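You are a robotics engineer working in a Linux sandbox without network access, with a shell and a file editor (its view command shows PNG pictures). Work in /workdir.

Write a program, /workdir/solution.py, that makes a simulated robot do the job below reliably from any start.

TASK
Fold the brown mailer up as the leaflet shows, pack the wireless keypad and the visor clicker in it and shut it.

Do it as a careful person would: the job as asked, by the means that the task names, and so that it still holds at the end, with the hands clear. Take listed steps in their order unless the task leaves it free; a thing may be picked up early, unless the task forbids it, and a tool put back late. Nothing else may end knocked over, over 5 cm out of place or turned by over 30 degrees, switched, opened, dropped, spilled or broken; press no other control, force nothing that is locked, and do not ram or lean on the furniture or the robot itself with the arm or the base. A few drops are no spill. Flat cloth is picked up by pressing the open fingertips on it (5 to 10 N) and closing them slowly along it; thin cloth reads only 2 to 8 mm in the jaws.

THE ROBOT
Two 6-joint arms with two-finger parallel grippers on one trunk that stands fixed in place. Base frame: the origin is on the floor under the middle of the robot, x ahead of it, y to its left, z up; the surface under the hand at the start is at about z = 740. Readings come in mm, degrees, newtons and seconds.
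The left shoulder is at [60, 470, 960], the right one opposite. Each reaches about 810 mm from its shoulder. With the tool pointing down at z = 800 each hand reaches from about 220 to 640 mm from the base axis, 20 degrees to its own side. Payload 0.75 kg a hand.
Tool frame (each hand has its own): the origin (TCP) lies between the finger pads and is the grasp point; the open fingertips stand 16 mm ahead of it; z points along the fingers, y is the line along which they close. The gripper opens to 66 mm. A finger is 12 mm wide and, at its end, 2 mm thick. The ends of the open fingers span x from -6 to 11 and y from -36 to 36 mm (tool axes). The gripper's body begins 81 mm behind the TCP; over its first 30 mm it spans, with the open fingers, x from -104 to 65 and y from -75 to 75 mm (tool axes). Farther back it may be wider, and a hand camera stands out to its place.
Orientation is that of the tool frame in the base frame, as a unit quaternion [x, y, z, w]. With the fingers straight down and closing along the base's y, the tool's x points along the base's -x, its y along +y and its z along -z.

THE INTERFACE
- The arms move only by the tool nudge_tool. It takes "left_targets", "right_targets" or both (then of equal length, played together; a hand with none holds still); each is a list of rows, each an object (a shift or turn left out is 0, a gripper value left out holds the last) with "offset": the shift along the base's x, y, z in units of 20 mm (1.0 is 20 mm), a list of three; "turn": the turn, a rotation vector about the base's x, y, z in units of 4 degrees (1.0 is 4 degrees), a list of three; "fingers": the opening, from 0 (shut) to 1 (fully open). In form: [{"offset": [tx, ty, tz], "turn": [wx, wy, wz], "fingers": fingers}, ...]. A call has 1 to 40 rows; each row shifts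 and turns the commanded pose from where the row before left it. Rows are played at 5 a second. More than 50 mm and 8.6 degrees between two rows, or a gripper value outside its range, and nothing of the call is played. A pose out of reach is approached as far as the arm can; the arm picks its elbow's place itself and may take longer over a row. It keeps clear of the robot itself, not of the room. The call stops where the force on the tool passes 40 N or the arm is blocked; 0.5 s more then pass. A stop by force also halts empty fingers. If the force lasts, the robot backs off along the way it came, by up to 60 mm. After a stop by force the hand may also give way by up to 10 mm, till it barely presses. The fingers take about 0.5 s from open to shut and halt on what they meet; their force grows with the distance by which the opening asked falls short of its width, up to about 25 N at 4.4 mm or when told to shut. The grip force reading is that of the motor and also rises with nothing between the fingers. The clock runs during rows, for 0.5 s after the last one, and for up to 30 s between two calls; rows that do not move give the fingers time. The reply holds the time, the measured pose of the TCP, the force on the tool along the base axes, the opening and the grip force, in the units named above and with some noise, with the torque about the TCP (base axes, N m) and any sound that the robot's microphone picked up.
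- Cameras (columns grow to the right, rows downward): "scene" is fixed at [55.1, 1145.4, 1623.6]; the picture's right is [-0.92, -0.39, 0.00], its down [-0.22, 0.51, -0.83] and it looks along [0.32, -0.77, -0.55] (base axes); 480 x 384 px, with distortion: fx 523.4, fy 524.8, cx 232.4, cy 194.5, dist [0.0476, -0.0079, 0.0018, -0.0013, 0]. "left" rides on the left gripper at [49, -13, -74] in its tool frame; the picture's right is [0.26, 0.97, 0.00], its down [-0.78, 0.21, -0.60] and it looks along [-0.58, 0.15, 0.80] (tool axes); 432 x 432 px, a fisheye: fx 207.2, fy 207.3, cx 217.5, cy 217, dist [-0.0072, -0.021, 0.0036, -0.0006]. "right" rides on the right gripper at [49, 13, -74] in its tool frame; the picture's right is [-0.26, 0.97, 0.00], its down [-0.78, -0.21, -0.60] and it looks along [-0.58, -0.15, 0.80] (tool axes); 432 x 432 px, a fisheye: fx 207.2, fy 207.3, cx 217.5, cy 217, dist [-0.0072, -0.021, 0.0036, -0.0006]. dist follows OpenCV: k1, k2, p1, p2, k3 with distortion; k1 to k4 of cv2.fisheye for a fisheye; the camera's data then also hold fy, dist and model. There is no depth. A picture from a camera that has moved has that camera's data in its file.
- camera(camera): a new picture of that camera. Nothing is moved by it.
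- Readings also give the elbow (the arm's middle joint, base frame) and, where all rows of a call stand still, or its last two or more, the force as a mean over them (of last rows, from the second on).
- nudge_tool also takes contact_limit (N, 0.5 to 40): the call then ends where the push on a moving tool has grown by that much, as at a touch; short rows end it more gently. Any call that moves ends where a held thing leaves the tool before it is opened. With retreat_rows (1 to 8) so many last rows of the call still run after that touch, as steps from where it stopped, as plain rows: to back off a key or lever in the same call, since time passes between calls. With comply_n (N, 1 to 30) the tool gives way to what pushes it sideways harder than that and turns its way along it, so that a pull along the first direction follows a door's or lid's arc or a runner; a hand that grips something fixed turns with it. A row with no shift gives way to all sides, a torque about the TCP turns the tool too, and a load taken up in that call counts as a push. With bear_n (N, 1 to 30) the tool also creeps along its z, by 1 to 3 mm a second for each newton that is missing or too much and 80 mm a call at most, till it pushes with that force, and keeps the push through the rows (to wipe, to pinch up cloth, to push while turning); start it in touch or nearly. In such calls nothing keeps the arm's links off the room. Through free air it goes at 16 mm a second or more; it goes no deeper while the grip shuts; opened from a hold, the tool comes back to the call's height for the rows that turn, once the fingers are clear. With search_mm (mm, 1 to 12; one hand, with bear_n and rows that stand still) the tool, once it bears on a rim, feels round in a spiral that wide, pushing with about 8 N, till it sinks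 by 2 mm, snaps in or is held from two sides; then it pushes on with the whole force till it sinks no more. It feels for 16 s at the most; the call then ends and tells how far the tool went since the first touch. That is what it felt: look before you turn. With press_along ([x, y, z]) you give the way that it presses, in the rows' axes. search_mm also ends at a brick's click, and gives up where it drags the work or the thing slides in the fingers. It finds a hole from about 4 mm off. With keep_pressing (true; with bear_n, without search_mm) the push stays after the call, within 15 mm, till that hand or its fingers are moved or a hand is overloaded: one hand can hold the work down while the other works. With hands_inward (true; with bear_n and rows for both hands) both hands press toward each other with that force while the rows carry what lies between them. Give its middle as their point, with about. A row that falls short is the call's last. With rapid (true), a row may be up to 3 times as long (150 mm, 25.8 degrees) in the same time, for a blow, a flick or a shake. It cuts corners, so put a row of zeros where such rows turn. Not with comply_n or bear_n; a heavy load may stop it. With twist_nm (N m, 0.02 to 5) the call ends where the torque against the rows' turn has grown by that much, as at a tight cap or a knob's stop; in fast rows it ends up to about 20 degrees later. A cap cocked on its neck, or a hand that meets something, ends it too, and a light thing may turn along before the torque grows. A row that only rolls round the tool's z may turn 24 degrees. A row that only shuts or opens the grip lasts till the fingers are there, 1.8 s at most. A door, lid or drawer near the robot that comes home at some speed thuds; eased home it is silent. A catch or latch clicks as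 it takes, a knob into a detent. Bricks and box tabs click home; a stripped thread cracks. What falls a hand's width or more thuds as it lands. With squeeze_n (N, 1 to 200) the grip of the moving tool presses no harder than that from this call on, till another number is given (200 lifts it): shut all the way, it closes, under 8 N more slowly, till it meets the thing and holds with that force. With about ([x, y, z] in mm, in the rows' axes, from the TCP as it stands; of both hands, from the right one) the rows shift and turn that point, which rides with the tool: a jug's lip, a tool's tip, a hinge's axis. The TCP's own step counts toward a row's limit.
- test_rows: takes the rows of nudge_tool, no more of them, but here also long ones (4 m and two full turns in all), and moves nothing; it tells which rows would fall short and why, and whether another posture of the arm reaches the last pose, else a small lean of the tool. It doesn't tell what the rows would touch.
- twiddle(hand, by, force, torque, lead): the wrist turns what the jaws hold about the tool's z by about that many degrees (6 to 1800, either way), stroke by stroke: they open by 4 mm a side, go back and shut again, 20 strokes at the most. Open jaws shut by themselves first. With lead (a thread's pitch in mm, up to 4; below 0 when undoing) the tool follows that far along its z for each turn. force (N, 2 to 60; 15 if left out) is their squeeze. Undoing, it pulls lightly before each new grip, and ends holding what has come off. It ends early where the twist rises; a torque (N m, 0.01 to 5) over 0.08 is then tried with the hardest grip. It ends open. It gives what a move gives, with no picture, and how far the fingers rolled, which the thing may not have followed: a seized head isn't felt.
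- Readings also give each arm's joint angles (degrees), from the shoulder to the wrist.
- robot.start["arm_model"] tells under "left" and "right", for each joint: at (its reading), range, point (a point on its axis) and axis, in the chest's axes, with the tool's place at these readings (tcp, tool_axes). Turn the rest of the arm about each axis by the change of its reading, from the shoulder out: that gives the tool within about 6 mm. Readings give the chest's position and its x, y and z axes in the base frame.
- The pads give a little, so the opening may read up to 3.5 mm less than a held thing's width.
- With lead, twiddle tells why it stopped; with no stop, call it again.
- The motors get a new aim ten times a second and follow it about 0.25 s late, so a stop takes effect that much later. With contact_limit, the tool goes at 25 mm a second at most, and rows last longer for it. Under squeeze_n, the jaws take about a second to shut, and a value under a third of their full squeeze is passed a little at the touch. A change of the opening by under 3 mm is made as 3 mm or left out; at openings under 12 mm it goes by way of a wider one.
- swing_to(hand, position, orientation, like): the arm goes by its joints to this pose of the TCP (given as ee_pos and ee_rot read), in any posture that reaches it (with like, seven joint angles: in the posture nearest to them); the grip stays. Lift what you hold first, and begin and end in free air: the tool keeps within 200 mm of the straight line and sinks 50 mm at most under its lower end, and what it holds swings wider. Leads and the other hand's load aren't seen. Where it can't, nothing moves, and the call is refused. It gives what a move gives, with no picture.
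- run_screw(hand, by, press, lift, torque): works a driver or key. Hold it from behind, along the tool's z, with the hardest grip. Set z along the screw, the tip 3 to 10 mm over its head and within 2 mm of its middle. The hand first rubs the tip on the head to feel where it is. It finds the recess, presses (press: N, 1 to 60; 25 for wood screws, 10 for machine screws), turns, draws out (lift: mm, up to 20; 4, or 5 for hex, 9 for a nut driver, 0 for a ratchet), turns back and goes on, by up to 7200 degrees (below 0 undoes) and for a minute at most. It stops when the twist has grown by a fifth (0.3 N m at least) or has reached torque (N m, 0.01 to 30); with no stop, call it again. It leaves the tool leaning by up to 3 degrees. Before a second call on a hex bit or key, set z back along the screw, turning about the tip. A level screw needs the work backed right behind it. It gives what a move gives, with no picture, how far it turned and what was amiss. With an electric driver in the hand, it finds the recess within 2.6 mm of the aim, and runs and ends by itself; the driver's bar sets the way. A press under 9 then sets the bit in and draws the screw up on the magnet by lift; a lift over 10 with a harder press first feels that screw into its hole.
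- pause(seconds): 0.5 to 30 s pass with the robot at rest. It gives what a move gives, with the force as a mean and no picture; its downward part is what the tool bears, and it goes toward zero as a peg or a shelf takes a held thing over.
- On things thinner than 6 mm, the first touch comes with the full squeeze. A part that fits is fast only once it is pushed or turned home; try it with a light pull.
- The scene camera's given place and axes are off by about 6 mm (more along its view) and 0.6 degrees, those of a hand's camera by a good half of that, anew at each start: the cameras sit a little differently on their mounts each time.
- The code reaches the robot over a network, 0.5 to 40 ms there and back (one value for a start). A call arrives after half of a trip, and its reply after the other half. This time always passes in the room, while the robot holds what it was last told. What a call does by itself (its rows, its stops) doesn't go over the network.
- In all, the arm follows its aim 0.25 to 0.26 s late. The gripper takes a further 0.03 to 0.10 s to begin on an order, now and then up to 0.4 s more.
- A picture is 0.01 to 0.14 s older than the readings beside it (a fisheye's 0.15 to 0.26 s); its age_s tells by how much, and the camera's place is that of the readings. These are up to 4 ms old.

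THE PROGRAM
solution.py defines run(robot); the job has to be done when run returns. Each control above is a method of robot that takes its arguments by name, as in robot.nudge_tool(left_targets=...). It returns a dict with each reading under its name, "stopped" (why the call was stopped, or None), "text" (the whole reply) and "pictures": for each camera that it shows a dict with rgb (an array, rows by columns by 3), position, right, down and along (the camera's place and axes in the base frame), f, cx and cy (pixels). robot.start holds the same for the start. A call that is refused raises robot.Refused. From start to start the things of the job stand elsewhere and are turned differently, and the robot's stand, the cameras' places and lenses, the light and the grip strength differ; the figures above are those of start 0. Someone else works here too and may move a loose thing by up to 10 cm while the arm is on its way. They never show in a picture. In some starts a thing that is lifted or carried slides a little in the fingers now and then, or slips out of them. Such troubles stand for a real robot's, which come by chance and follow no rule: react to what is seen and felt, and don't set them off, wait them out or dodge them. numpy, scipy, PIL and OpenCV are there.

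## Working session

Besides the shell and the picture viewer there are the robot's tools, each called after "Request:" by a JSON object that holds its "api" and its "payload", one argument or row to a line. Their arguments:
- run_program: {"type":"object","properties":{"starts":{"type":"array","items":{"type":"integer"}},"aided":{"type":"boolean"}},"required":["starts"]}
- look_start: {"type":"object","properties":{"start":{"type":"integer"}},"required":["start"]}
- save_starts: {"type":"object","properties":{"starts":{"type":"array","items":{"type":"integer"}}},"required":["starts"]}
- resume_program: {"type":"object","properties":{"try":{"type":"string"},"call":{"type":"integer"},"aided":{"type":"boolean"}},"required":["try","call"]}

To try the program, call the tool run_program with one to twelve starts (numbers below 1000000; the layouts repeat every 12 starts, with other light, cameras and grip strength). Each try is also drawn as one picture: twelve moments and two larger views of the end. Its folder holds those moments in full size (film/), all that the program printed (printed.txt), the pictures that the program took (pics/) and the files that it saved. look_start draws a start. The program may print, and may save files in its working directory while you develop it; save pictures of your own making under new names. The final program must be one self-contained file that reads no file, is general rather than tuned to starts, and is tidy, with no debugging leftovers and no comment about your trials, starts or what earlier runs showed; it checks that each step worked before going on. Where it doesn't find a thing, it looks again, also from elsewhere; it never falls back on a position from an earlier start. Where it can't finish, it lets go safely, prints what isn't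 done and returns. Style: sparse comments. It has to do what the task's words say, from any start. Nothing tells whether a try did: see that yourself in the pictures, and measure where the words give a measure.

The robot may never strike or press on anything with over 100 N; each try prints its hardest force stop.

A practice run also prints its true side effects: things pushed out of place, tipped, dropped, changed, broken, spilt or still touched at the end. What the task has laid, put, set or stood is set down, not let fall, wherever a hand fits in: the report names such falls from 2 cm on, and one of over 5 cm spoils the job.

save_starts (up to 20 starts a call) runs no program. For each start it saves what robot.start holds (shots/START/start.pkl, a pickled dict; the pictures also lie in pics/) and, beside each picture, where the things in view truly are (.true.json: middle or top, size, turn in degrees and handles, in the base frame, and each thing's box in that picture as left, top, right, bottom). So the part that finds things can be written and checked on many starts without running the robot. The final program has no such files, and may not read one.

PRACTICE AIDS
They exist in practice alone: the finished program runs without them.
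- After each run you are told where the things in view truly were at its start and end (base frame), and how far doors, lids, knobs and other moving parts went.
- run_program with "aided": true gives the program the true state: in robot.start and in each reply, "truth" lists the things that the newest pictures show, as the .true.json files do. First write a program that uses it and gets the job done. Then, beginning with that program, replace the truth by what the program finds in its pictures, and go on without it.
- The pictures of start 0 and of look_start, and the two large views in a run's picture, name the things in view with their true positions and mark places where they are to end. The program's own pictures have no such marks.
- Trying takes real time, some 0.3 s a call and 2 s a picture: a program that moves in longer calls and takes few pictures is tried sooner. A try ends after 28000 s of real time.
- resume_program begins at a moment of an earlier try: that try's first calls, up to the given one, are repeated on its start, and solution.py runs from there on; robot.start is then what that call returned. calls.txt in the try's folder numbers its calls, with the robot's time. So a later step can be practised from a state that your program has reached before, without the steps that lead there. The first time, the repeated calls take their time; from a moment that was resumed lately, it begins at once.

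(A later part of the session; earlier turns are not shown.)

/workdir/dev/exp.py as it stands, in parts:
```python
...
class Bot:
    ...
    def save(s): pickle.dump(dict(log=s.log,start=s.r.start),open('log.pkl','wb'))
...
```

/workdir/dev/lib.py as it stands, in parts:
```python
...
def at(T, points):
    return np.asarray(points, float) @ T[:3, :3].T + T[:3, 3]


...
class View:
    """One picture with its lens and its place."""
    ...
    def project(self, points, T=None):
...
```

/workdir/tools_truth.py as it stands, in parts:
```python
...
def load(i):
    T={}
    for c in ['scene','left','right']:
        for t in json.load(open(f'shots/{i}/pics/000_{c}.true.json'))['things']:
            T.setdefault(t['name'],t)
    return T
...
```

Request:
{"api": "run_program", "payload": {
  "starts": [55],
  "aided": true
}}

```text
start 55: the program ran to its end; ended at 170 s after 98 calls; force stops 0; side effects: none; picture: runs/007_start55/film.png
truly, at the start (base frame, mm): brown mailer middle [315.0, 5.0, 741.0], turned -84.0 degrees; wireless keypad middle [530.0, -281.0, 749.0], turned -144.0 degrees; brown mailer inside top [319.0, 5.0, 743.0], turned -84.0 degrees; visor clicker middle [429.0, 254.0, 748.0], turned 108.0 degrees; brown mailer right back ear middle [411.0, -96.0, 741.0], turned to 0.0 degrees (shut 90.0, open 0.0); brown mailer right wall top middle [330.0, -148.0, 741.0], turned to 0.0 degrees (shut 90.0, open 0.0); brown mailer right inner wall middle [333.0, -181.0, 741.0], turned to 0.0 degrees (shut 90.0, open 0.0); brown mailer right outer wall middle [327.0, -114.0, 741.0], turned to -0.0 degrees (shut 90.0, open 0.0); brown mailer right lid wing middle [497.0, -77.0, 741.0], turned to 0.0 degrees (shut 90.0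, open 0.0); brown mailer right front ear middle [240.0, -113.0, 741.0], turned to -0.0 degrees (shut 90.0, open 0.0); brown mailer back wall middle [401.0, 13.0, 741.0], turned to -0.0 degrees (shut 90.0, open 0.0); brown mailer lid middle [486.0, 22.0, 741.0], turned to -0.0 degrees (shut 90.0, open 0.0); brown mailer front wall middle [228.0, -4.0, 741.0], turned to 0.0 degrees (shut 90.0, open 0.0); brown mailer left outer wall middle [303.0, 123.0, 741.0], turned to -0.0 degrees (shut 90.0, open 0.0); brown mailer left front ear middle [219.0, 105.0, 741.0], turned to -0.0 degrees (shut 90.0, open 0.0); brown mailer left wall top middle [300.0, 157.0, 741.0], turned to 0.0 degrees (shut 90.0, open 0.0)
truly, at the end (base frame, mm): brown mailer middle [315.0, 5.0, 741.0], turned -84.0 degrees; wireless keypad middle [530.0, -281.0, 749.0], turned -144.0 degrees; brown mailer inside top [319.0, 5.0, 743.0], turned -84.0 degrees; visor clicker middle [429.0, 254.0, 748.0], turned 108.0 degrees; brown mailer right back ear middle [411.0, -96.0, 741.0], turned to 0.0 degrees (shut 90.0, open 0.0); brown mailer right outer wall middle [327.0, -114.0, 741.0], turned to -0.0 degrees (shut 90.0, open 0.0); brown mailer back wall middle [401.0, 13.0, 741.0], turned to -0.0 degrees (shut 90.0, open 0.0); brown mailer right lid wing middle [497.0, -77.0, 741.0], turned to 0.0 degrees (shut 90.0, open 0.0); brown mailer right wall top middle [330.0, -148.0, 741.0], turned to 0.0 degrees (shut 90.0, open 0.0); brown mailer left outer wall middle [303.0, 123.0, 741.0], turned to -0.0 degrees (shut 90.0, open 0.0); brown mailer left back ear middle [389.0, 122.0, 741.0], turned to 0.0 degrees (shut 90.0, open 0.0); brown mailer right inner wall middle [333.0, -181.0, 741.0],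 turned to 0.0 degrees (shut 90.0, open 0.0); brown mailer left wall top middle [300.0, 157.0, 741.0], turned to 0.0 degrees (shut 90.0, open 0.0); brown mailer lid middle [486.0, 22.0, 741.0], turned to -0.0 degrees (shut 90.0, open 0.0); brown mailer left inner wall middle [296.0, 190.0, 741.0], turned to 0.0 degrees (shut 90.0, open 0.0); brown mailer left front ear middle [219.0, 105.0, 741.0], turned to -0.0 degrees (shut 90.0, open 0.0)
truly, parts that move: brown mailer right back ear turns from 90 (shut) to 0 (open) degrees: 0 at the start, 0 to 0 on the way, 0 at the end; brown mailer right wall top turns from 90 (shut) to 0 (open) degrees: 0 at the start, 0 to 0 on the way, 0 at the end; brown mailer right inner wall turns from 90 (shut) to 0 (open) degrees: 0 at the start, 0 to 0 on the way, 0 at the end; brown mailer right outer wall turns from 90 (shut) to 0 (open) degrees: -0 at the start, -0 to -0 on the way, -0 at the end; brown mailer right lid wing turns from 90 (shut) to 0 (open) degrees: 0 at the start, 0 to 0 on the way, 0 at the end; brown mailer right front ear turns from 90 (shut) to 0 (open) degrees: -0 at the start, -0 to -0 on the way, -0 at the end; brown mailer back wall turns from 90 (shut) to 0 (open) degrees: -0 at the start, -0 to -0 on the way, -0 at the end; brown mailer lid turns from 90 (shut) to 0 (open) degrees: -0 at the start, -0 to -0 on the way, -0 at the end
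 -162.6] 239 0.87
right [ 57.3  23.7 103.6 -57.   20.3 -90.4] 136 0.61
right [ 44.9  55.1  35.9  -1.1 112.1 -62.1] 192 0.84
right [ 55.5  12.6 110.2 -13.5  57.9 -35.2] 190 0.84
right [ 56.1  36.6  75.7  -5.7  84.6 -18.9] 172 0.75
right [ 56.2  27.7 102.1  65.   34.5  30.4] 233 0.92
right [ 48.1  49.   53.5  40.9  53.  127.2] 204 0.86
right [ 54.6  29.5  92.9  16.8  15.6 150.3] 233 0.9
right [ 71.8  57.9  30.6 -18.7  68.  159.4] 222 0.9
0.31849832222805763 [311.5   5.5 -84.7] 1.8259174823760986
[ 0.92  0.06  0.04 -2.02 -0.45  1.48 -1.19 -0.01  0.54 -2.49  2.42 -1.05 -0.05  0.08  0.06]
[-1.55 -0.35 -0.18  3.62  2.4   1.29  1.28 -0.01 -0.75 -1.1  -1.97 12.67  0.12 -0.03  0.01]
[-0.08  0.1  -0.4 ] [ 0.01 -0.03 -0.  ]
[ 0.45 -1.43 -0.  ] [ 0.34  0.03 -0.09]
[-0.02 -1.38  0.42] [0.23 0.03 0.01]
[-0.78 -0.63 -0.22] [ 0.08 -0.16  0.1 ]
[ 0.26  0.5  -0.73] [-0.12 -0.05 -0.1 ]
[-1.36  0.76 -1.23] [-0.19 -0.33 -0.01]
[-0.1  -0.   -0.36] [ 0.04  0.01 -0.01]
[-0.86 -0.19 -0.14] [-0.   -0.17 -0.02]
[0.23 0.28 0.71] [-0.01 -0.   -0.02]
[-0.01 -0.15 -0.26] [ 0.03 -0.07 -0.01]
[0.2  0.54 0.06] [-0.12  0.11 -0.01]
[1.75 0.25 0.21] [-0.05  0.29  0.1 ]
[ 0.1  -0.24 -0.86] [0.17 0.04 0.02]
[ 0.15 -0.15  0.69] [-0.03  0.11 -0.03]
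[ 0.29 -1.15 -0.5 ] [ 0.19 -0.01  0.12]
[ 1.01 -0.42 -0.64] [ 0.03  0.15 -0.03]
[ 0.12 -0.27  0.22] [0.24 0.13 0.07]
[-0.09 -0.96 -0.05] [ 0.05 -0.07  0.05]
call 43
[  44.88   20.56  126.21  132.72   26.58 -152.21]
0 0.5687509776914453 [-0.32 -2.86 -0.56 -0.15 -0.23 -0.25  0.09 -0.43  0.05  0.15  0.24  0.25]
30 0.5009577452416 [-0.32 -2.86 -0.56 -0.15 -0.23 -0.25  0.09 -0.43  0.05  0.15  0.24  0.25]
60 0.5640466194633853 [-0.32 -2.86 -0.56 -0.15 -0.23 -0.25  0.09 -0.43  0.05  0.15  0.24  0.25]
90 0.7743123278267079 [-0.32 -2.86 -0.56 -0.15 -0.23 -0.25  0.09 -0.43  0.05  0.15  0.24  0.25]
120 0.7843739423087263 [-0.32 -2.86 -0.56 -0.15 -0.23 -0.25  0.09 -0.43  0.05  0.15  0.24  0.25]
150 0.86360707930072 [-0.32 -2.86 -0.56 -0.15 -0.23 -0.25  0.09 -0.43  0.05  0.15  0.24  0.25]
180 0.9634829075318235 [-0.32 -2.86 -0.56 -0.15 -0.23 -0.25  0.09 -0.43  0.05  0.15  0.24  0.25]
-30 1.1013886239991417 [-0.32 -2.92 -0.51 -0.15 -0.33 -0.25  0.09 -0.63  0.09  0.15  0.1   0.25]
-60 2.009660300688097 [-0.32 -2.84 -0.83 -0.15  0.1  -0.25  0.14 -0.49 -0.32  0.15  0.38  0.25]
-90 1.2016570335652472 [-0.32 -2.84 -0.83 -0.15  0.1  -0.25  0.14 -0.49 -0.32  0.15  0.38  0.25]
-120 1.2239977501367167 [-0.32 -2.84 -0.83 -0.15  0.1  -0.25  0.14 -0.49 -0.32  0.15  0.38  0.25]
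```

```bash
cd /workdir && ls -la . src dev runs && wc -l src/*.py
```

```text
.:
total 72
drwxr-xr-x  9 agent agent  4096 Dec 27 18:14 .
drwxr-xr-x 22 root  root   4096 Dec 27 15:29 ..
drwxr-xr-x  3 agent agent  4096 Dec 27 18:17 dev
drwxr-xr-x  2 agent agent  4096 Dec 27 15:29 pics
drwxr-xr-x  8 agent agent  4096 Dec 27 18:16 runs
drwxr-xr-x 34 agent agent  4096 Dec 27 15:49 shots
-rw-r--r--  1 agent agent 27300 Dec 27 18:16 solution.py
drwxr-xr-x  2 agent agent  4096 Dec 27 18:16 src
drwxr-xr-x  3 agent agent  4096 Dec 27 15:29 start0
-rw-r--r--  1 agent agent   860 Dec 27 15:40 tools_truth.py
drwxr-xr-x  2 agent agent  4096 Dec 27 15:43 v

dev:
total 188
drwxr-xr-x 3 agent agent  4096 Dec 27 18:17 .
drwxr-xr-x 9 agent agent  4096 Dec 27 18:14 ..
drwxr-xr-x 2 agent agent  4096 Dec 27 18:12 __pycache__
-rw-r--r-- 1 agent agent  1370 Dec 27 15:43 base.py
-rw-r--r-- 1 agent agent   911 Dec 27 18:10 cal1.py
-rw-r--r-- 1 agent agent 93657 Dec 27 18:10 cal19.pkl
-rw-r--r-- 1 agent agent  1370 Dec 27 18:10 cal2.py
-rw-r--r-- 1 agent agent  2141 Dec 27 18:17 cal55.pkl
-rw-r--r-- 1 agent agent  1824 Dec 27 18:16 e1.py
-rw-r--r-- 1 agent agent  2954 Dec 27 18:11 exp.py
-rw-r--r-- 1 agent agent  2894 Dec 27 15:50 fit0.py
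-rw-r--r-- 1 agent agent   577 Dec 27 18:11 fr1.py
-rw-r--r-- 1 agent agent  2279 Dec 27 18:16 harness.py
-rw-r--r-- 1 agent agent  2293 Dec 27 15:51 kin.py
-rw-r--r-- 1 agent agent 23195 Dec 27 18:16 lib.py
-rw-r--r-- 1 agent agent   302 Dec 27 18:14 mk.py
-rw-r--r-- 1 agent agent   643 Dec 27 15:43 r1.py
-rw-r--r-- 1 agent agent   396 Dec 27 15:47 r2.py
-rw-r--r-- 1 agent agent   429 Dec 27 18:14 t1.py
-rw-r--r-- 1 agent agent   422 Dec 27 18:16 t2.py

runs:
total 32
drwxr-xr-x 8 agent agent 4096 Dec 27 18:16 .
drwxr-xr-x 9 agent agent 4096 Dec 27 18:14 ..
drwxr-xr-x 4 agent agent 4096 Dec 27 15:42 002_start0
drwxr-xr-x 4 agent agent 4096 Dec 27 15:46 003_start0
drwxr-xr-x 4 agent agent 4096 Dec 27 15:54 005_start19
drwxr-xr-x 4 agent agent 4096 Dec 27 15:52 005_start55
drwxr-xr-x 4 agent agent 4096 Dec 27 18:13 006_start55
drwxr-xr-x 4 agent agent 4096 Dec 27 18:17 007_start55

src:
total 36
drwxr-xr-x 2 agent agent 4096 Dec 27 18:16 .
drwxr-xr-x 9 agent agent 4096 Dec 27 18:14 ..
-rw-r--r-- 1 agent agent 6299 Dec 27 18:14 a_geom.py
-rw-r--r-- 1 agent agent 3748 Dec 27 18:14 b_model.py
-rw-r--r-- 1 agent agent 3133 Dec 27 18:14 c_fit.py
-rw-r--r-- 1 agent agent 7672 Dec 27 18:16 d_arms.py
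-rw-r--r-- 1 agent agent 2343 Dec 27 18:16 e_calib.py
  189 src/a_geom.py
   82 src/b_model.py
   61 src/c_fit.py
  184 src/d_arms.py
   49 src/e_calib.py
  565 total
```

```bash
cd /workdir && cat src/a_geom.py src/b_model.py src/c_fit.py
```

```text
import cv2
import numpy as np
from numpy.linalg import inv, norm
from scipy.ndimage import gaussian_filter, map_coordinates
from scipy.optimize import least_squares
from scipy.spatial.transform import Rotation

TABLE = 740.0
HANDS = ("left", "right")
SIDE = {"left": -1, "right": 1}
OTHER = {"left": "right", "right": "left"}
UP = np.array([0.0, 0.0, 1.0])


class Trouble(Exception):
    """A step that could not be done."""


# ---------------------------------------------------------------- geometry

def pose(p=(0, 0, 0), R=np.eye(3)):
    T = np.eye(4)
    T[:3, :3], T[:3, 3] = R, p
    return T


def unit(v):
    v = np.asarray(v, float)
    return v / (norm(v, axis=-1, keepdims=True) + 1e-12)


def sin(deg):
    return np.sin(np.radians(deg))


def cos(deg):
    return np.cos(np.radians(deg))


def heading(v):
    return np.degrees(np.arctan2(v[1], v[0]))


def wrap(deg):
    return (deg + 180) % 360 - 180


def rot(axis, deg):
    R, i, j = np.eye(3), (axis + 1) % 3, (axis + 2) % 3
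    R[i, i] = R[j, j] = cos(deg)
    R[j, i], R[i, j] = sin(deg), -sin(deg)
    return R


def turn(vector):
    return cv2.Rodrigues(np.radians(np.asarray(vector, float)))[0]


def turn_of(R):
    return Rotation.from_matrix(R[:3, :3]).as_rotvec(degrees=True)


def aim(z, y):
    z, y = unit(z), np.asarray(y, float)
    y = unit(y - z * (y @ z))
    return np.array([np.cross(y, z), y, z]).T


def at(T, points):
    return np.asarray(points, float) @ T[:3, :3].T + T[:3, 3]


def small(x):
    return pose(x[:3], turn(x[3:6]))


def on_table(x, y, yaw):
    return pose((x, y, TABLE), rot(2, yaw))


def shifted(T, v):
    return pose(T[:3, 3] + v, T[:3, :3])


def between(A, B, t):
    R = turn(t * turn_of(B[:3, :3] @ A[:3, :3].T)) @ A[:3, :3]
    return pose(A[:3, 3] + t * (B[:3, 3] - A[:3, 3]), R)


DOWN = aim((0, 0, -1), (0, 1, 0))


# -------------------------------------------------------------- kinematics

Q_LOW = np.array([-175.0, -104, 2, -175, -105, -175])
Q_HIGH = np.array([175.0, 70, 178, 175, 126, 175])
FLANGE = aim((1, 0, 0), (0, 1, 0))
UPPER_ARM = np.hypot(60, 300)


def shoulder(hand):
    return np.array([60.0, -470.0 * SIDE[hand], 960.0])


def chain(hand, q):
    """The tool's pose, and a point and the axis of each joint."""
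    s, p, R = SIDE[hand], shoulder(hand), np.eye(3)
    links = ((2, s, q[0], (0, 0, 0)), (1, 1, q[1], (60, 0, 300)), (1, 1, q[2] - 90, (200, 0, 0)),
             (0, s, q[3], (100, 0, 0)), (1, 1, q[4], (105, 0, 0)), (0, s, q[5], (95, 0, 0)))
    points, axes = [], []
    for axis, sign, angle, link in links:
        points.append(p)
        axes.append(sign * R[:, axis])
        R = R @ rot(axis, sign * angle)
        p = p + R @ link
    return pose(p, R @ FLANGE), np.array(points), np.array(axes)


def forward(hand, q):
    return chain(hand, q)[0]


def postures(hand, T):
    """Both wrist postures that give this pose, whatever the joints' ranges."""
    s, w = SIDE[hand], T[:3, 3] - 200 * T[:3, 2] - shoulder(hand)
    r, d = np.hypot(w[0], w[1]), norm(w)
    if not 20 < d < UPPER_ARM + 299.9:
        return []
    lean = 90 - heading((r, w[2])) - np.degrees(np.arccos((UPPER_ARM ** 2 + d * d - 9e4) / (2 * UPPER_ARM * d)))
    q2 = lean - heading((300, 60))
    dip = heading((r - UPPER_ARM * sin(lean), UPPER_ARM * cos(lean) - w[2]))
    R = (rot(2, heading(w)) @ rot(1, dip)).T @ T[:3, :3] @ FLANGE.T
    bend = np.degrees(np.arccos(np.clip(R[0, 0], -1, 1)))
    return [np.array([s * heading(w), q2, dip + 90 - q2, s * heading((-k * R[2, 0], k * R[1, 0])), k * bend,
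                      s * heading((k * R[0, 2], k * R[0, 1]))]) for k in (1, -1)]


# ----------------------------------------------------------------- cameras

class View:
    """One picture with its lens and its place."""

    def __init__(self, picture):
        self.rgb = np.asarray(picture["rgb"])
        self.lens = picture
        self.fisheye = picture.get("model") == "fisheye"
        self.dist = np.array(picture.get("dist", np.zeros(5)), float)
        self.focus = np.array([picture["f"], picture.get("fy", picture["f"])])
        self.centre = np.array([picture["cx"], picture["cy"]])
        u, _, v = np.linalg.svd(np.array([picture["right"], picture["down"], picture["along"]], float).T)
        self.given = pose(picture["position"], u @ v)
        self.T = self.given
        self.smooth = gaussian_filter(self.rgb.astype(np.float32), (0.6, 0.6, 0))
        self.light = self.smooth.mean(2)
        self.white = np.percentile(self.light, 85)
        self.warm = (self.smooth[..., 0] - self.smooth[..., 2]) / (3 * self.light + 0.1 * self.white)

    def project(self, points, T=None):
        T = self.T if T is None else T
        Q, d = (np.asarray(points, float) - T[:3, 3]) @ T[:3, :3], self.dist
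        if self.fisheye:
            r = np.hypot(Q[..., 0], Q[..., 1]) + 1e-9
            a = np.minimum(np.arctan2(r, Q[..., 2]), 1.7)
            b = a * a
            xy = Q[..., :2] * (a * (1 + b * (d[0] + b * (d[1] + b * (d[2] + b * d[3])))) / r)[..., None]
        else:
            x, y = np.moveaxis(np.clip(Q[..., :2] / np.maximum(Q[..., 2:], 1), -1.2, 1.2), -1, 0)
            b = x * x + y * y
            k = 1 + b * (d[0] + b * (d[1] + b * d[4]))
            xy = np.stack([x * k + 2 * d[2] * x * y + d[3] * (b + 2 * x * x),
                           y * k + d[2] * (b + 2 * y * y) + 2 * d[3] * x * y], -1)
        return xy * self.focus + self.centre

    def rays(self, pixels, T=None):
        T = self.T if T is None else T
        want = (np.asarray(pixels, float) - self.centre) / self.focus
        xy = want.copy()
        for _ in range(7):
            r = norm(xy, axis=-1, keepdims=True) + 1e-9
            D = np.concatenate([xy * np.sin(r) / r, np.cos(r)] if self.fisheye else [xy, np.ones_like(r)], -1)
            xy += want - (self.project(100 * D, np.eye(4)) - self.centre) / self.focus
        return unit(D) @ T[:3, :3].T

    def inside(self, pixels, border=3):
        ok = np.all((pixels > border) & (pixels < np.array(self.light.shape[::-1]) - 1 - border), -1)
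        return ok & (norm(pixels - self.centre, axis=-1) < 218 - border) if self.fisheye else ok

    def sample(self, layer, pixels):
        return map_coordinates(layer, [pixels[..., 1], pixels[..., 0]], order=1, mode="nearest")


# -------------------------------------------------------------- the mailer
# Its frame lies on the table under the middle of the floor panel: x to the right, y toward the lid.

CARD = 3.0
HALF_X, HALF_Y, WALL = 88.5, 56.5, 61.0


def both_halves(half):
    return half + [(-x, y) for x, y in reversed(half)]


def blank():
    """Panel name: parent, a point of its crease, the way it lies from there, its outline."""
    panels = {
        "floor": (None, (0, 0), (0, 1), both_halves([(88.5, -56.5), (88.5, 56.5)])),
        "front": ("floor", (0, -56.5), (0, -1), both_halves([(85, -117.3), (85, -56.5)])),
        "back": ("floor", (0, 56.5), (0, 1), both_halves([(85, 56.5), (85, 117.5)])),
        "lid": ("back", (0, 117.5), (0, 1), both_halves([(77, 117.5), (77, 227)])),
        "tuck": ("lid", (0, 227), (0, 1), both_halves([(72, 227), (72, 264), (69.5, 273), (63, 279.5), (54, 282)])),
    }
    ear = [(85, 59), (133, 59), (137, 63), (137, 99.5), (113, 114.5), (85, 114.5)]
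    wing = [(77, 120), (90, 123), (102, 130), (112, 139.5), (121, 151.5), (128, 166), (128, 202.5), (77, 221.5)]
    for hand, s in SIDE.items():
        for name, parent, x, outline in (
                ("front ear", "front", 85, [(x, -y) for x, y in reversed(ear)]),
                ("back ear", "back", 85, ear),
                ("outer", "floor", 88.5, [(88.5, -57.7), (149.3, -57.7), (149.3, 57.7), (88.5, 57.7)]),
                ("top", hand + " outer", 149.3, [(149.3, -53.7), (156.3, -53.7), (156.3, 53.7), (149.3, 53.7)]),
                ("inner", hand + " top", 156.3, [(156.3, -53.7), (215, -51.7), (215, 51.7), (156.3, 53.7)]),
                ("wing", "lid", 77, wing)):
            panels[hand + " " + name] = (parent, (s * x, 0), (s, 0), [(s * a, b) for a, b in outline[::s]])
    return {name: (parent, np.array([*crease, CARD / 2]), np.array([*way, 0.0]), np.array(outline, float))
            for name, (parent, crease, way, outline) in panels.items()}


PANELS = blank()
CREASES = [name for name in PANELS if name != "floor"]


def unfold(M, angles):
    """For each panel, the transform from the flat blank to where it is now."""
    frames = {"floor": M}
    for name in CREASES:
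        parent, crease, way, _ = PANELS[name]
        R = turn(np.cross(way, UP) * angles.get(name, 0.0))
        frames[name] = frames[parent] @ pose(crease - R @ crease, R)
    return frames


def rim_samples(step=5.0):
    """Points along each panel's outline: the panel, the point, the outward normal."""
    rows = []
    for k, (_, _, _, outline) in enumerate(PANELS.values()):
        for a, b in zip(outline, np.roll(outline, -1, 0)):
            n, out = int(norm(b - a) / step), unit((b[1] - a[1], a[0] - b[0]))
            rows += [(k, *(a + (b - a) * (i + 0.5) / n), CARD / 2, *out, 0) for i in range(n)]
    rows = np.array(rows)
    return rows[:, 0].astype(int), rows[:, 1:4], rows[:, 4:7]


RIM_PANEL, RIM_POINT, RIM_OUT = rim_samples()


def depth_in(outline, xy):
    """How far points lie inside a convex outline."""
    edge = np.roll(outline, -1, 0) - outline
    out = unit(edge[:, ::-1] * (1, -1))
    return ((outline * out).sum(1) - xy @ out.T).min(-1)


def cast(frames, eye, rays, grow=0.0):
    """For each ray, the distance to the first panel that it meets, and that panel's number."""
    best, which = np.full(len(rays), np.inf), np.full(len(rays), -1)
    for k, name in enumerate(PANELS):
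        F = frames[name]
        o, d = (eye - F[:3, 3]) @ F[:3, :3], rays @ F[:3, :3]
        t = (CARD / 2 - o[2]) / np.where(np.abs(d[:, 2]) < 1e-6, 1e-6, d[:, 2])
        hit = (t > 0) & (t < best) & (depth_in(PANELS[name][3], o[:2] + t[:, None] * d[:, :2]) > -grow)
        best[hit], which[hit] = t[hit], k
    return best, which


# ------------------------------------------------- fitting it to pictures

def rim_now(frames, index, lift):
    F = np.array([frames[name] for name in PANELS])[RIM_PANEL[index]]
    return np.einsum("nij,nj->ni", F[:, :3, :3], RIM_POINT[index] + lift[:, None] * UP) + F[:, :3, 3]


def silhouette(view, frames):
    """The rim samples that show against the background: number, face, pixel, outward way in the picture."""
    index, eye = np.arange(len(RIM_PANEL)), view.T[:3, 3]
    R = np.array([frames[name][:3, :3] for name in PANELS])[RIM_PANEL]
    P = rim_now(frames, index, np.zeros(len(index)))
    out, face = np.einsum("nij,nj->ni", R, RIM_OUT), R[:, :, 2]
    sight = unit(P - eye)
    across = unit(np.cross(sight, np.cross(face, out)))
    across *= np.sign((across * out).sum(1))[:, None]
    lift = CARD / 2 * np.sign((across * face).sum(1))
    P = P + lift[:, None] * face
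    far = norm(P - eye, axis=1)
    beside = unit(P + across * (3.5 * far / view.focus[0] + 1.5)[:, None] - eye)
    pixel = view.project(P)
    along = unit(view.project(P + 0.5 * np.cross(face, out)) - pixel)
    way = along[:, ::-1] * (1, -1)
    way *= np.sign(((view.project(P + 0.5 * across) - pixel) * way).sum(1))[:, None]
    ok = (cast(frames, eye, beside)[1] < 0) & view.inside(pixel, 5) & (np.abs((sight * face).sum(1)) > 0.15)
    return index[ok], lift[ok], pixel[ok], way[ok]


def match_edges(view, frames, reach):
    """Seeks the step from brown to not brown near each silhouette sample."""
    index, lift, pixel, way = silhouette(view, frames)
    steps = np.arange(-reach - 2, reach + 2.1, 0.5)
    line = pixel[:, None] + way[:, None] * steps[:, None]
    warm, light = view.sample(view.warm, line), view.sample(view.light, line)
    lit = view.inside(line) & (light > 0.36 * view.white)
    drop = (warm[:, :-8] - warm[:, 8:]) * lit[:, :-8] * lit[:, 8:]
    slope = warm[:, 3:-5] - warm[:, 5:-3]
    k = np.clip(((drop > 0.045) * slope).argmax(1), 1, slope.shape[1] - 2)
    i = np.arange(len(k))
    a, b, c = slope[i, k - 1], slope[i, k], slope[i, k + 1]
    offset = steps[k + 4] + 0.25 * np.clip((a - c) / np.minimum(a - 2 * b + c, -1e-9), -1, 1)
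    ok = drop[i, k] > 0.045
    seen = lit[:, len(steps) // 2 - 4] & lit[:, len(steps) // 2 + 4]
    return index[ok], lift[ok], (pixel + way * offset[:, None])[ok], way[ok], int(seen.sum())


def locate_camera(view, frames, reach=28):
    """Moves the view's camera till the mailer's outline fits. Returns the number and share of samples that do."""
    for r in [r for r in (28, 20, 12, 6) if r <= reach] + [3, 2]:
        index, lift, found, way, seen = match_edges(view, frames, r)
        if len(index) < 40:
            return 0, 0.0
        P = rim_now(frames, index, lift)
        fit = least_squares(lambda x: ((view.project(P, view.T @ small(x)) - found) * way).sum(1),
                            np.zeros(6), loss="cauchy", f_scale=max(0.5, r / 6), max_nfev=12)
        view.T = view.T @ small(fit.x)
    good = np.abs(fit.fun) < 1
    view.matches = index[good], lift[good], found[good], way[good]
    return int(good.sum()), good.sum() / max(seen, 1)
```

```bash
cd /workdir && cat src/d_arms.py src/e_calib.py dev/harness.py dev/e1.py dev/mk.py
```

```text
# ---------------------------------------------------------------- the arms

class Arm:
    """One arm: its calibration, the pose that it is told and the lag of its joints."""

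    SPREAD = np.array([3, 3, 3, 4, 4, 4, 8, 8, 6, 3.5, 3.5, 3.5, 0.35, 0.35, 0.35])

    def __init__(self, hand, reply):
        self.hand = hand
        self.error = np.zeros(15)  # joint zeros, shift of the foot, camera mount
        self.lag = np.array([[-0.2, -2.75, -0.6, -0.15, -0.4, -0.25], [0.2, -0.15, 0.05, 0.15, 0.25, 0.25]])
        self.way = np.zeros(6)
        self.opening = 66.0
        self.update(reply)
        self.told = self.read
        self.goal = self.q

    def update(self, reply):
        h = self.hand
        self.read = pose(reply[h + "_ee_pos"], Rotation.from_quat(reply[h + "_ee_rot"]).as_matrix())
        self.angles = np.delete(np.array(reply[h + "_joint angles"], float), 2)
        self.width = reply[h + "_grip_width"]
        self.force = np.array(reply.get(h + "_mean force", reply[h + "_ft_force"]), float)

    def corrected(self, read, angles, error):
        nominal, true = forward(self.hand, angles), forward(self.hand, angles + error[:6])
        return pose(read[:3, 3] + (true - nominal)[:3, 3] + error[6:9], true[:3, :3] @ nominal[:3, :3].T @ read[:3, :3])

    @property
    def T(self):
        return self.corrected(self.read, self.angles, self.error)

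    @property
    def q(self):
        found = self.postures(self.T)
        return min(found, key=lambda q: np.abs(q - self.angles).sum()) if found else self.angles

    @property
    def target(self):
        return self.pose_at(self.goal)

    def pose_at(self, q):
        return shifted(forward(self.hand, q + self.error[:6]), self.error[6:9])

    def postures(self, T):
        return [q - self.error[:6] for q in postures(self.hand, shifted(T, -self.error[6:9]))]

    def solve(self, T, margin=2.0):
        """The joint readings for a true pose, with the wrist bent down and clear of its singularity."""
        for q in self.postures(T)[:1]:
            if q[4] > 8 + margin and np.all(q > Q_LOW + margin) and np.all(q < Q_HIGH - margin):
                return q
        return None

    def lead(self, q, way):
        told = q + np.where(way == 0, self.lag.mean(0), np.where(way < 0, self.lag[0], self.lag[1]))
        return forward(self.hand, np.clip(told, Q_LOW + 0.5, Q_HIGH - 0.5))


def rows_between(A, B):
    return int(max(norm(B[:3, 3] - A[:3, 3]) / 48, norm(turn_of(B @ inv(A))) / 8.3)) + 1


class Hands:
    """Moves both arms in true coordinates."""

    def __init__(self, robot):
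        self.robot, self.reply = robot, robot.start
        self.arms = {h: Arm(h, robot.start) for h in HANDS}

    def __getitem__(self, hand):
        return self.arms[hand]

    def take(self, reply):
        self.reply = reply
        for arm in self.arms.values():
            arm.update(reply)

    def swing(self, hand, q):
        arm = self[hand]
        T = arm.lead(q, np.zeros(6))
        self.take(self.robot.swing_to(hand=hand, position=T[:3, 3].tolist(), like=np.insert(q, 2, 0).tolist(),
                                      orientation=Rotation.from_matrix(T[:3, :3]).as_quat().tolist()))
        arm.told, arm.goal, arm.way = T, q, np.zeros(6)

    def send(self, told, still=0, **options):
        """Plays lists of commanded poses. Returns whether they ran to their end."""
        count = max(map(len, told.values()))
        rows = {h: [] for h in told}
        now = {h: self[h].told for h in told}
        for i in range(count):
            to = {h: path[min(i, len(path) - 1)] for h, path in told.items()}
            n = max(rows_between(now[h], to[h]) for h in told)
            for h in told:
                rows[h] += n * [{"offset": ((to[h] - now[h])[:3, 3] / (20 * n)).tolist(),
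                                 "turn": (turn_of(to[h] @ inv(now[h])) / (4 * n)).tolist(),
                                 "fingers": self[h].opening / 66}]
            now = to
        for h in told:
            rows[h] += still * [{"fingers": self[h].opening / 66}]
        for i in range(0, len(rows[h]), 40):
            self.take(self.robot.nudge_tool(**{h + "_targets": r[i:i + 40] for h, r in rows.items()}, **options))
            if self.reply["stopped"] or "out of reach" in self.reply["text"]:
                self.interrupted(told)
                return False
        for h in told:
            self[h].told = now[h]
        return True

    def interrupted(self, hands):
        for h in hands:
            self[h].told, self[h].goal, self[h].way = self[h].read, self[h].q, np.zeros(6)

    def run(self, paths, still=0, **options):
        """Follows lists of joint readings, leading each joint by its friction."""
        told = {}
        for h, path in paths.items():
            arm, told[h] = self[h], []
            last = arm.goal
            for q in path:
                moved = np.abs(q - last) > 0.08
                arm.way = np.where(moved, np.sign(q - last), arm.way)
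                last = np.where(moved, q, last)
                told[h].append(arm.lead(q, arm.way))
            arm.goal = path[-1]
        return self.send(told, still, **options)

    def joint_path(self, hand, poses):
        path = [self[hand].solve(T, 0.5) for T in poses]
        if any(q is None for q in path):
            raise Trouble(f"the {hand} arm cannot reach")
        return path

    def line(self, hand, T, step=15.0, start=None):
        A = self[hand].target if start is None else start
        n = int(max(norm((T - A)[:3, 3]) / step, norm(turn_of(T @ inv(A))) / min(6.0, step))) + 1
        return [between(A, T, (i + 1) / n) for i in range(n)]

    def follow(self, hand, poses, still=0, **options):
        return self.run({hand: self.joint_path(hand, poses)}, still, **options)

    def move(self, hand, T, step=15.0, still=0, **options):
        return self.follow(hand, self.line(hand, T, step), still, **options)

    def arc(self, hand, q, start=None):
        start = self[hand].goal if start is None else start
        n = int(np.max(np.abs(q - start) * (1.8, 1.8, 1.8, 1, 1, 1)) / 7) + 1
        return [start + (q - start) * (i + 1) / n for i in range(n)]

    def settle(self, hand, within=1.0, tries=5):
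        """Works the friction out of a hand that is in free air."""
        arm = self[hand]
        for _ in range(tries):
            if norm(at(arm.T, (0, 0, 16)) - at(arm.target, (0, 0, 16))) < within:
                break
            miss = arm.goal - arm.q
            for j in np.flatnonzero(arm.way):
                k = int(arm.way[j] > 0)
                arm.lag[k, j] += np.clip(0.8 * miss[j], -0.7, 0.7) * (j not in (3, 5))
            arm.way = np.where(np.abs(miss) > (0.05, 0.06, 0.07, 0.3, 0.15, 0.5), np.sign(miss), 0)
            self.send({hand: [arm.lead(arm.goal, arm.way)]}, 1)
        arm.way = np.zeros(6)
        self.send({hand: [arm.lead(arm.goal, arm.way)]})
        return norm((arm.T - arm.target)[:3, 3])

    def grip(self, hand, opening, **options):
        self[hand].opening = opening
        self.send({hand: [self[hand].told]}, 3, **options)
        return self[hand].width

    def look(self, camera):
        view = View(self.robot.camera(camera=camera)["pictures"][camera])
        view.camera = camera
        if camera in HANDS:
            arm = self[camera]
            view.read, view.angles = arm.read, arm.angles
            view.T = self.camera_pose(view, arm.error)
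        return view

    def camera_pose(self, view, error):
        tool = self[view.camera].corrected(view.read, view.angles, error)
        return tool @ inv(view.read) @ view.given @ small(error[9:])


# ------------------------------------------------------------- calibration

def calibrate(hands, groups):
    """Fits both arms' errors to views of the flat blank. A group is [x, y, yaw] with the views taken there."""
    data = []
    for g, (_, views) in enumerate(groups):
        for view in views:
            index, lift, found, way = [a[::3] for a in view.matches]
            data.append((g, view, RIM_POINT[index] + lift[:, None] * UP, found, way))
    first = np.ravel([place for place, _ in groups])

    def misses(x):
        errors = dict(zip(HANDS, x[:30].reshape(2, 15)))
        out = [x[:30] / np.tile(Arm.SPREAD, 2), (x[30:] - first) / 50]
        for g, view, P, found, way in data:
            T = hands.camera_pose(view, errors[view.camera])
            e = ((view.project(at(on_table(*x[30 + 3 * g:33 + 3 * g]), P), T) - found) * way).sum(1)
            out.append(0.7 * e / (1 + (e / 2) ** 2) ** 0.25)
        return np.concatenate(out)

    x = least_squares(misses, np.concatenate([hands[h].error for h in HANDS] + [first]), max_nfev=12).x
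    for h, error in zip(HANDS, x[:30].reshape(2, 15)):
        hands[h].error = error
    for group, place in zip(groups, x[30:].reshape(-1, 3)):
        group[0] = place
    return np.sqrt(np.mean(misses(x)[len(x):] ** 2))


def viewpoints(arm, M, count):
    """Postures with well spread wrist angles whose camera sees the blank."""
    rng, found = np.random.default_rng(1), []
    for _ in range(2500):
        R = turn(rng.uniform(0, 45) * rot(2, rng.uniform(0, 360))[0]) @ rot(2, rng.uniform(0, 360)) @ DOWN
        sight = R @ (-0.75, -0.15 * SIDE[arm.hand], 0.64)
        if sight[2] > -0.7:
            continue
        eye = at(M, (rng.uniform(-40, 40), rng.uniform(10, 70), 0)) + sight / sight[2] * rng.uniform(180, 250)
        T = pose(eye - R @ (49, 0, -74), R)
        q = arm.solve(T, 7)
        if q is not None and abs(q[3]) < 75 and T[2, 3] > 850 and 260 < T[0, 3] < 440 and at(T, (0, 0, -200))[0] > 190:
            found.append(q)
    found = np.array(found)
    chosen = [found[np.abs(found - np.median(found, 0)).sum(1).argmin()]]
    while len(chosen) < count:
        gaps = norm((found[:, None] - np.array(chosen)) * (2, 2, 1.5, 1, 1.3, 0.5), axis=2).min(1)
        chosen.append(found[gaps.argmax()])
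    return sorted(chosen, key=lambda q: q[5])
# ---- dev harness
import os, pickle, threading, time, sys
np.set_printoptions(precision=1, suppress=True, linewidth=200)
class Spy:
    """wraps the robot: watchdog, call count, truth, picture log"""
    def __init__(s, robot):
        s.r = robot; s.start = robot.start; s.Refused = robot.Refused; s.n = 0; s.truth = {}; s.t = time.time(); s.log = []; s.last = robot.start
        s.note(robot.start)
        def dog():
            while True:
                time.sleep(5)
                if time.time() - s.t > 240: print('WATCHDOG', flush=True); os._exit(3)
        threading.Thread(target=dog, daemon=True).start()
    def note(s, r):
        for t in r.get('truth', []) or []: s.truth[t['name'].replace('brown mailer ', '')] = dict(t, call=s.n)
    def __getattr__(s, name):
        def f(**kw):
            r = getattr(s.r, name)(**kw); s.n += 1; s.t = time.time(); s.note(r)
            if name != 'camera' and name != 'test_rows':
                s.last = r
                odd = [l for l in r['text'].split('\n') if l.split(':')[0].replace(' ', '_') not in KNOWN and 'joints allow' not in l and 'stops so far' not in l]
                if odd: print(f'  [{s.n}] ODD', '; '.join(odd)[:230])
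            return r
        return f
    def M(s):
        m = s.truth['brown mailer']; return on_table(*m['centre'][:2], m['yaw'])
    def angles(s):
        return {SHORT(k): t['now'] for k, t in s.truth.items() if 'now' in t}
    def brief(s):
        m = s.truth['brown mailer']
        return f"box {m['centre']} {m['yaw']} tilt {m.get('tilt')} " + ' '.join(f"{ABBR(SHORT(k))}{'' if s.n - t['call'] < 3 else '?'}={t['now']:.0f}" for k, t in sorted(s.truth.items()) if abs(t.get('now', 0)) > 1.5)
def SHORT(k): return k.replace(' wall top', ' top').replace(' wall', '').replace('lid wing', 'wing').replace(' flap', '')
def ABBR(k): return k.replace('left ', 'L').replace('right ', 'R').replace('front ear', 'fe').replace('back ear', 'be')
KNOWN = {'time', 'chest_position', 'chest_axes'} | {h + '_' + k for h in HANDS for k in ('ee_pos', 'ee_rot', 'ft_force', 'moment', 'grip_width', 'finger_force', 'joint_angles', 'elbow', 'mean_force')}
def dump_arms(H): return {h: dict(H[h].__dict__) for h in HANDS}
def load_arms(H, d):
    for h in HANDS: H[h].__dict__.update(d[h])
PARK={h:np.array([25,5,95,0,75,25.]) for h in HANDS}
def run(robot):
    R=Spy(robot);H=Hands(R);M=R.M();place=[M[0,3],M[1,3],heading(M[:,0])]
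    for h in HANDS: H.swing(h,H[h].angles+[0,-2,0,0,0,0])
    H.run({h:H.arc(h,PARK[h]) for h in HANDS})
    G=[[place,[]]]
    for h in HANDS:
        for q in viewpoints(H[h],M,9):
            H.run({h:H.arc(h,q)},2);v=H.look(h);n,s=locate_camera(v,unfold(on_table(*G[0][0]),{}));print(h,q,n,round(s,2))
            if n>90 and s>.55: G[0][1].append(v)
        H.run({h:H.arc(h,PARK[h])})
    t=time.time();print(calibrate(H,G),G[0][0],time.time()-t)
    np.set_printoptions(precision=2)
    for h in HANDS: print(H[h].error)
    for v in G[0][1]:
        T=H.camera_pose(v,H[v.camera].error);locate_camera(v,unfold(on_table(*G[0][0]),{}),12);print((v.T-T)[:3,3],turn_of(v.T@inv(T)))
    print('call',R.n);pickle.dump(dict(arms=dump_arms(H),place=G[0][0],n=R.n),open('/workdir/dev/cal55.pkl','wb'))
    V=[]
    # the right gripper seen by the left camera
    for w in (66,0):
        for h in HANDS: H.grip(h,w);V.append(('tips',h,w,H.look(h),H[h].T))
    TL=pose([330,90,880],aim([.1,-.55,-.83],[1,0,0]))
    for k in (1,-1):
        TL=pose([330,90,880],aim([0,-1,-.25],[k,0,0]))
        if H['left'].solve(TL) is not None: break
    H.grip('left',66)
    TL=pose([340,85,850],aim([.25,-.7,-.55],[1,0.3,0]));print(H['left'].solve(TL))
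    H.run({'left':H.arc('left',H['left'].solve(TL))},2)
    for yaw in (0,30,60,90,120,150,180,-30,-60,-90,-120):
        q=H['right'].solve(pose([400,-80,775],rot(2,yaw)@DOWN))
        if q is None: continue
        H.run({'right':H.arc('right',q)},1);e=H.settle('right');print(yaw,e,H['right'].lag.ravel());V.append(('shape',yaw,0,H.look('left'),H['right'].T))
    pickle.dump([(a,b,c,v.lens,v.T,T) for a,b,c,v,T in V],open('V.pkl','wb'))
import sys,glob
s=''.join(open(f).read() for f in sorted(glob.glob('/workdir/src/*.py')))
open('/workdir/dev/lib.py','w').write(s)
if len(sys.argv)>1: s+='\n'+open('/workdir/dev/harness.py').read()+'\n'+open(sys.argv[1]).read()
open('/workdir/solution.py','w').write(s)
compile(s,'solution.py','exec')
```

```bash
cd /workdir && cat > dev/g1.py <<'E'
import sys;sys.path.insert(0,'/workdir/dev')
from lib import *
import pickle
from PIL import Image
V=pickle.load(open('/workdir/runs/007_start55/V.pkl','rb'))
ims=[]
for tag,h,w,lens,Tc,Tt in V:
    v=View(lens);v.T=Tc
    im=cv2.resize(v.rgb,None,fx=2,fy=2,interpolation=cv2.INTER_CUBIC)
    if tag=='tips':
        for y in (-w/2,w/2):
            for p in [(-6,y,16),(6,y,16),(0,y,0)]:
                u=v.project(at(Tt,p))*2+.5
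                cv2.circle(im,tuple(int(a) for a in u),3,(255,0,0),-1)
        ims.append(im[150:650,180:680])
Image.fromarray(np.vstack([np.hstack(ims[:2]),np.hstack(ims[2:])])).save('v/g1.png')
E
python3 dev/g1.py
```

```text
(no output)
```

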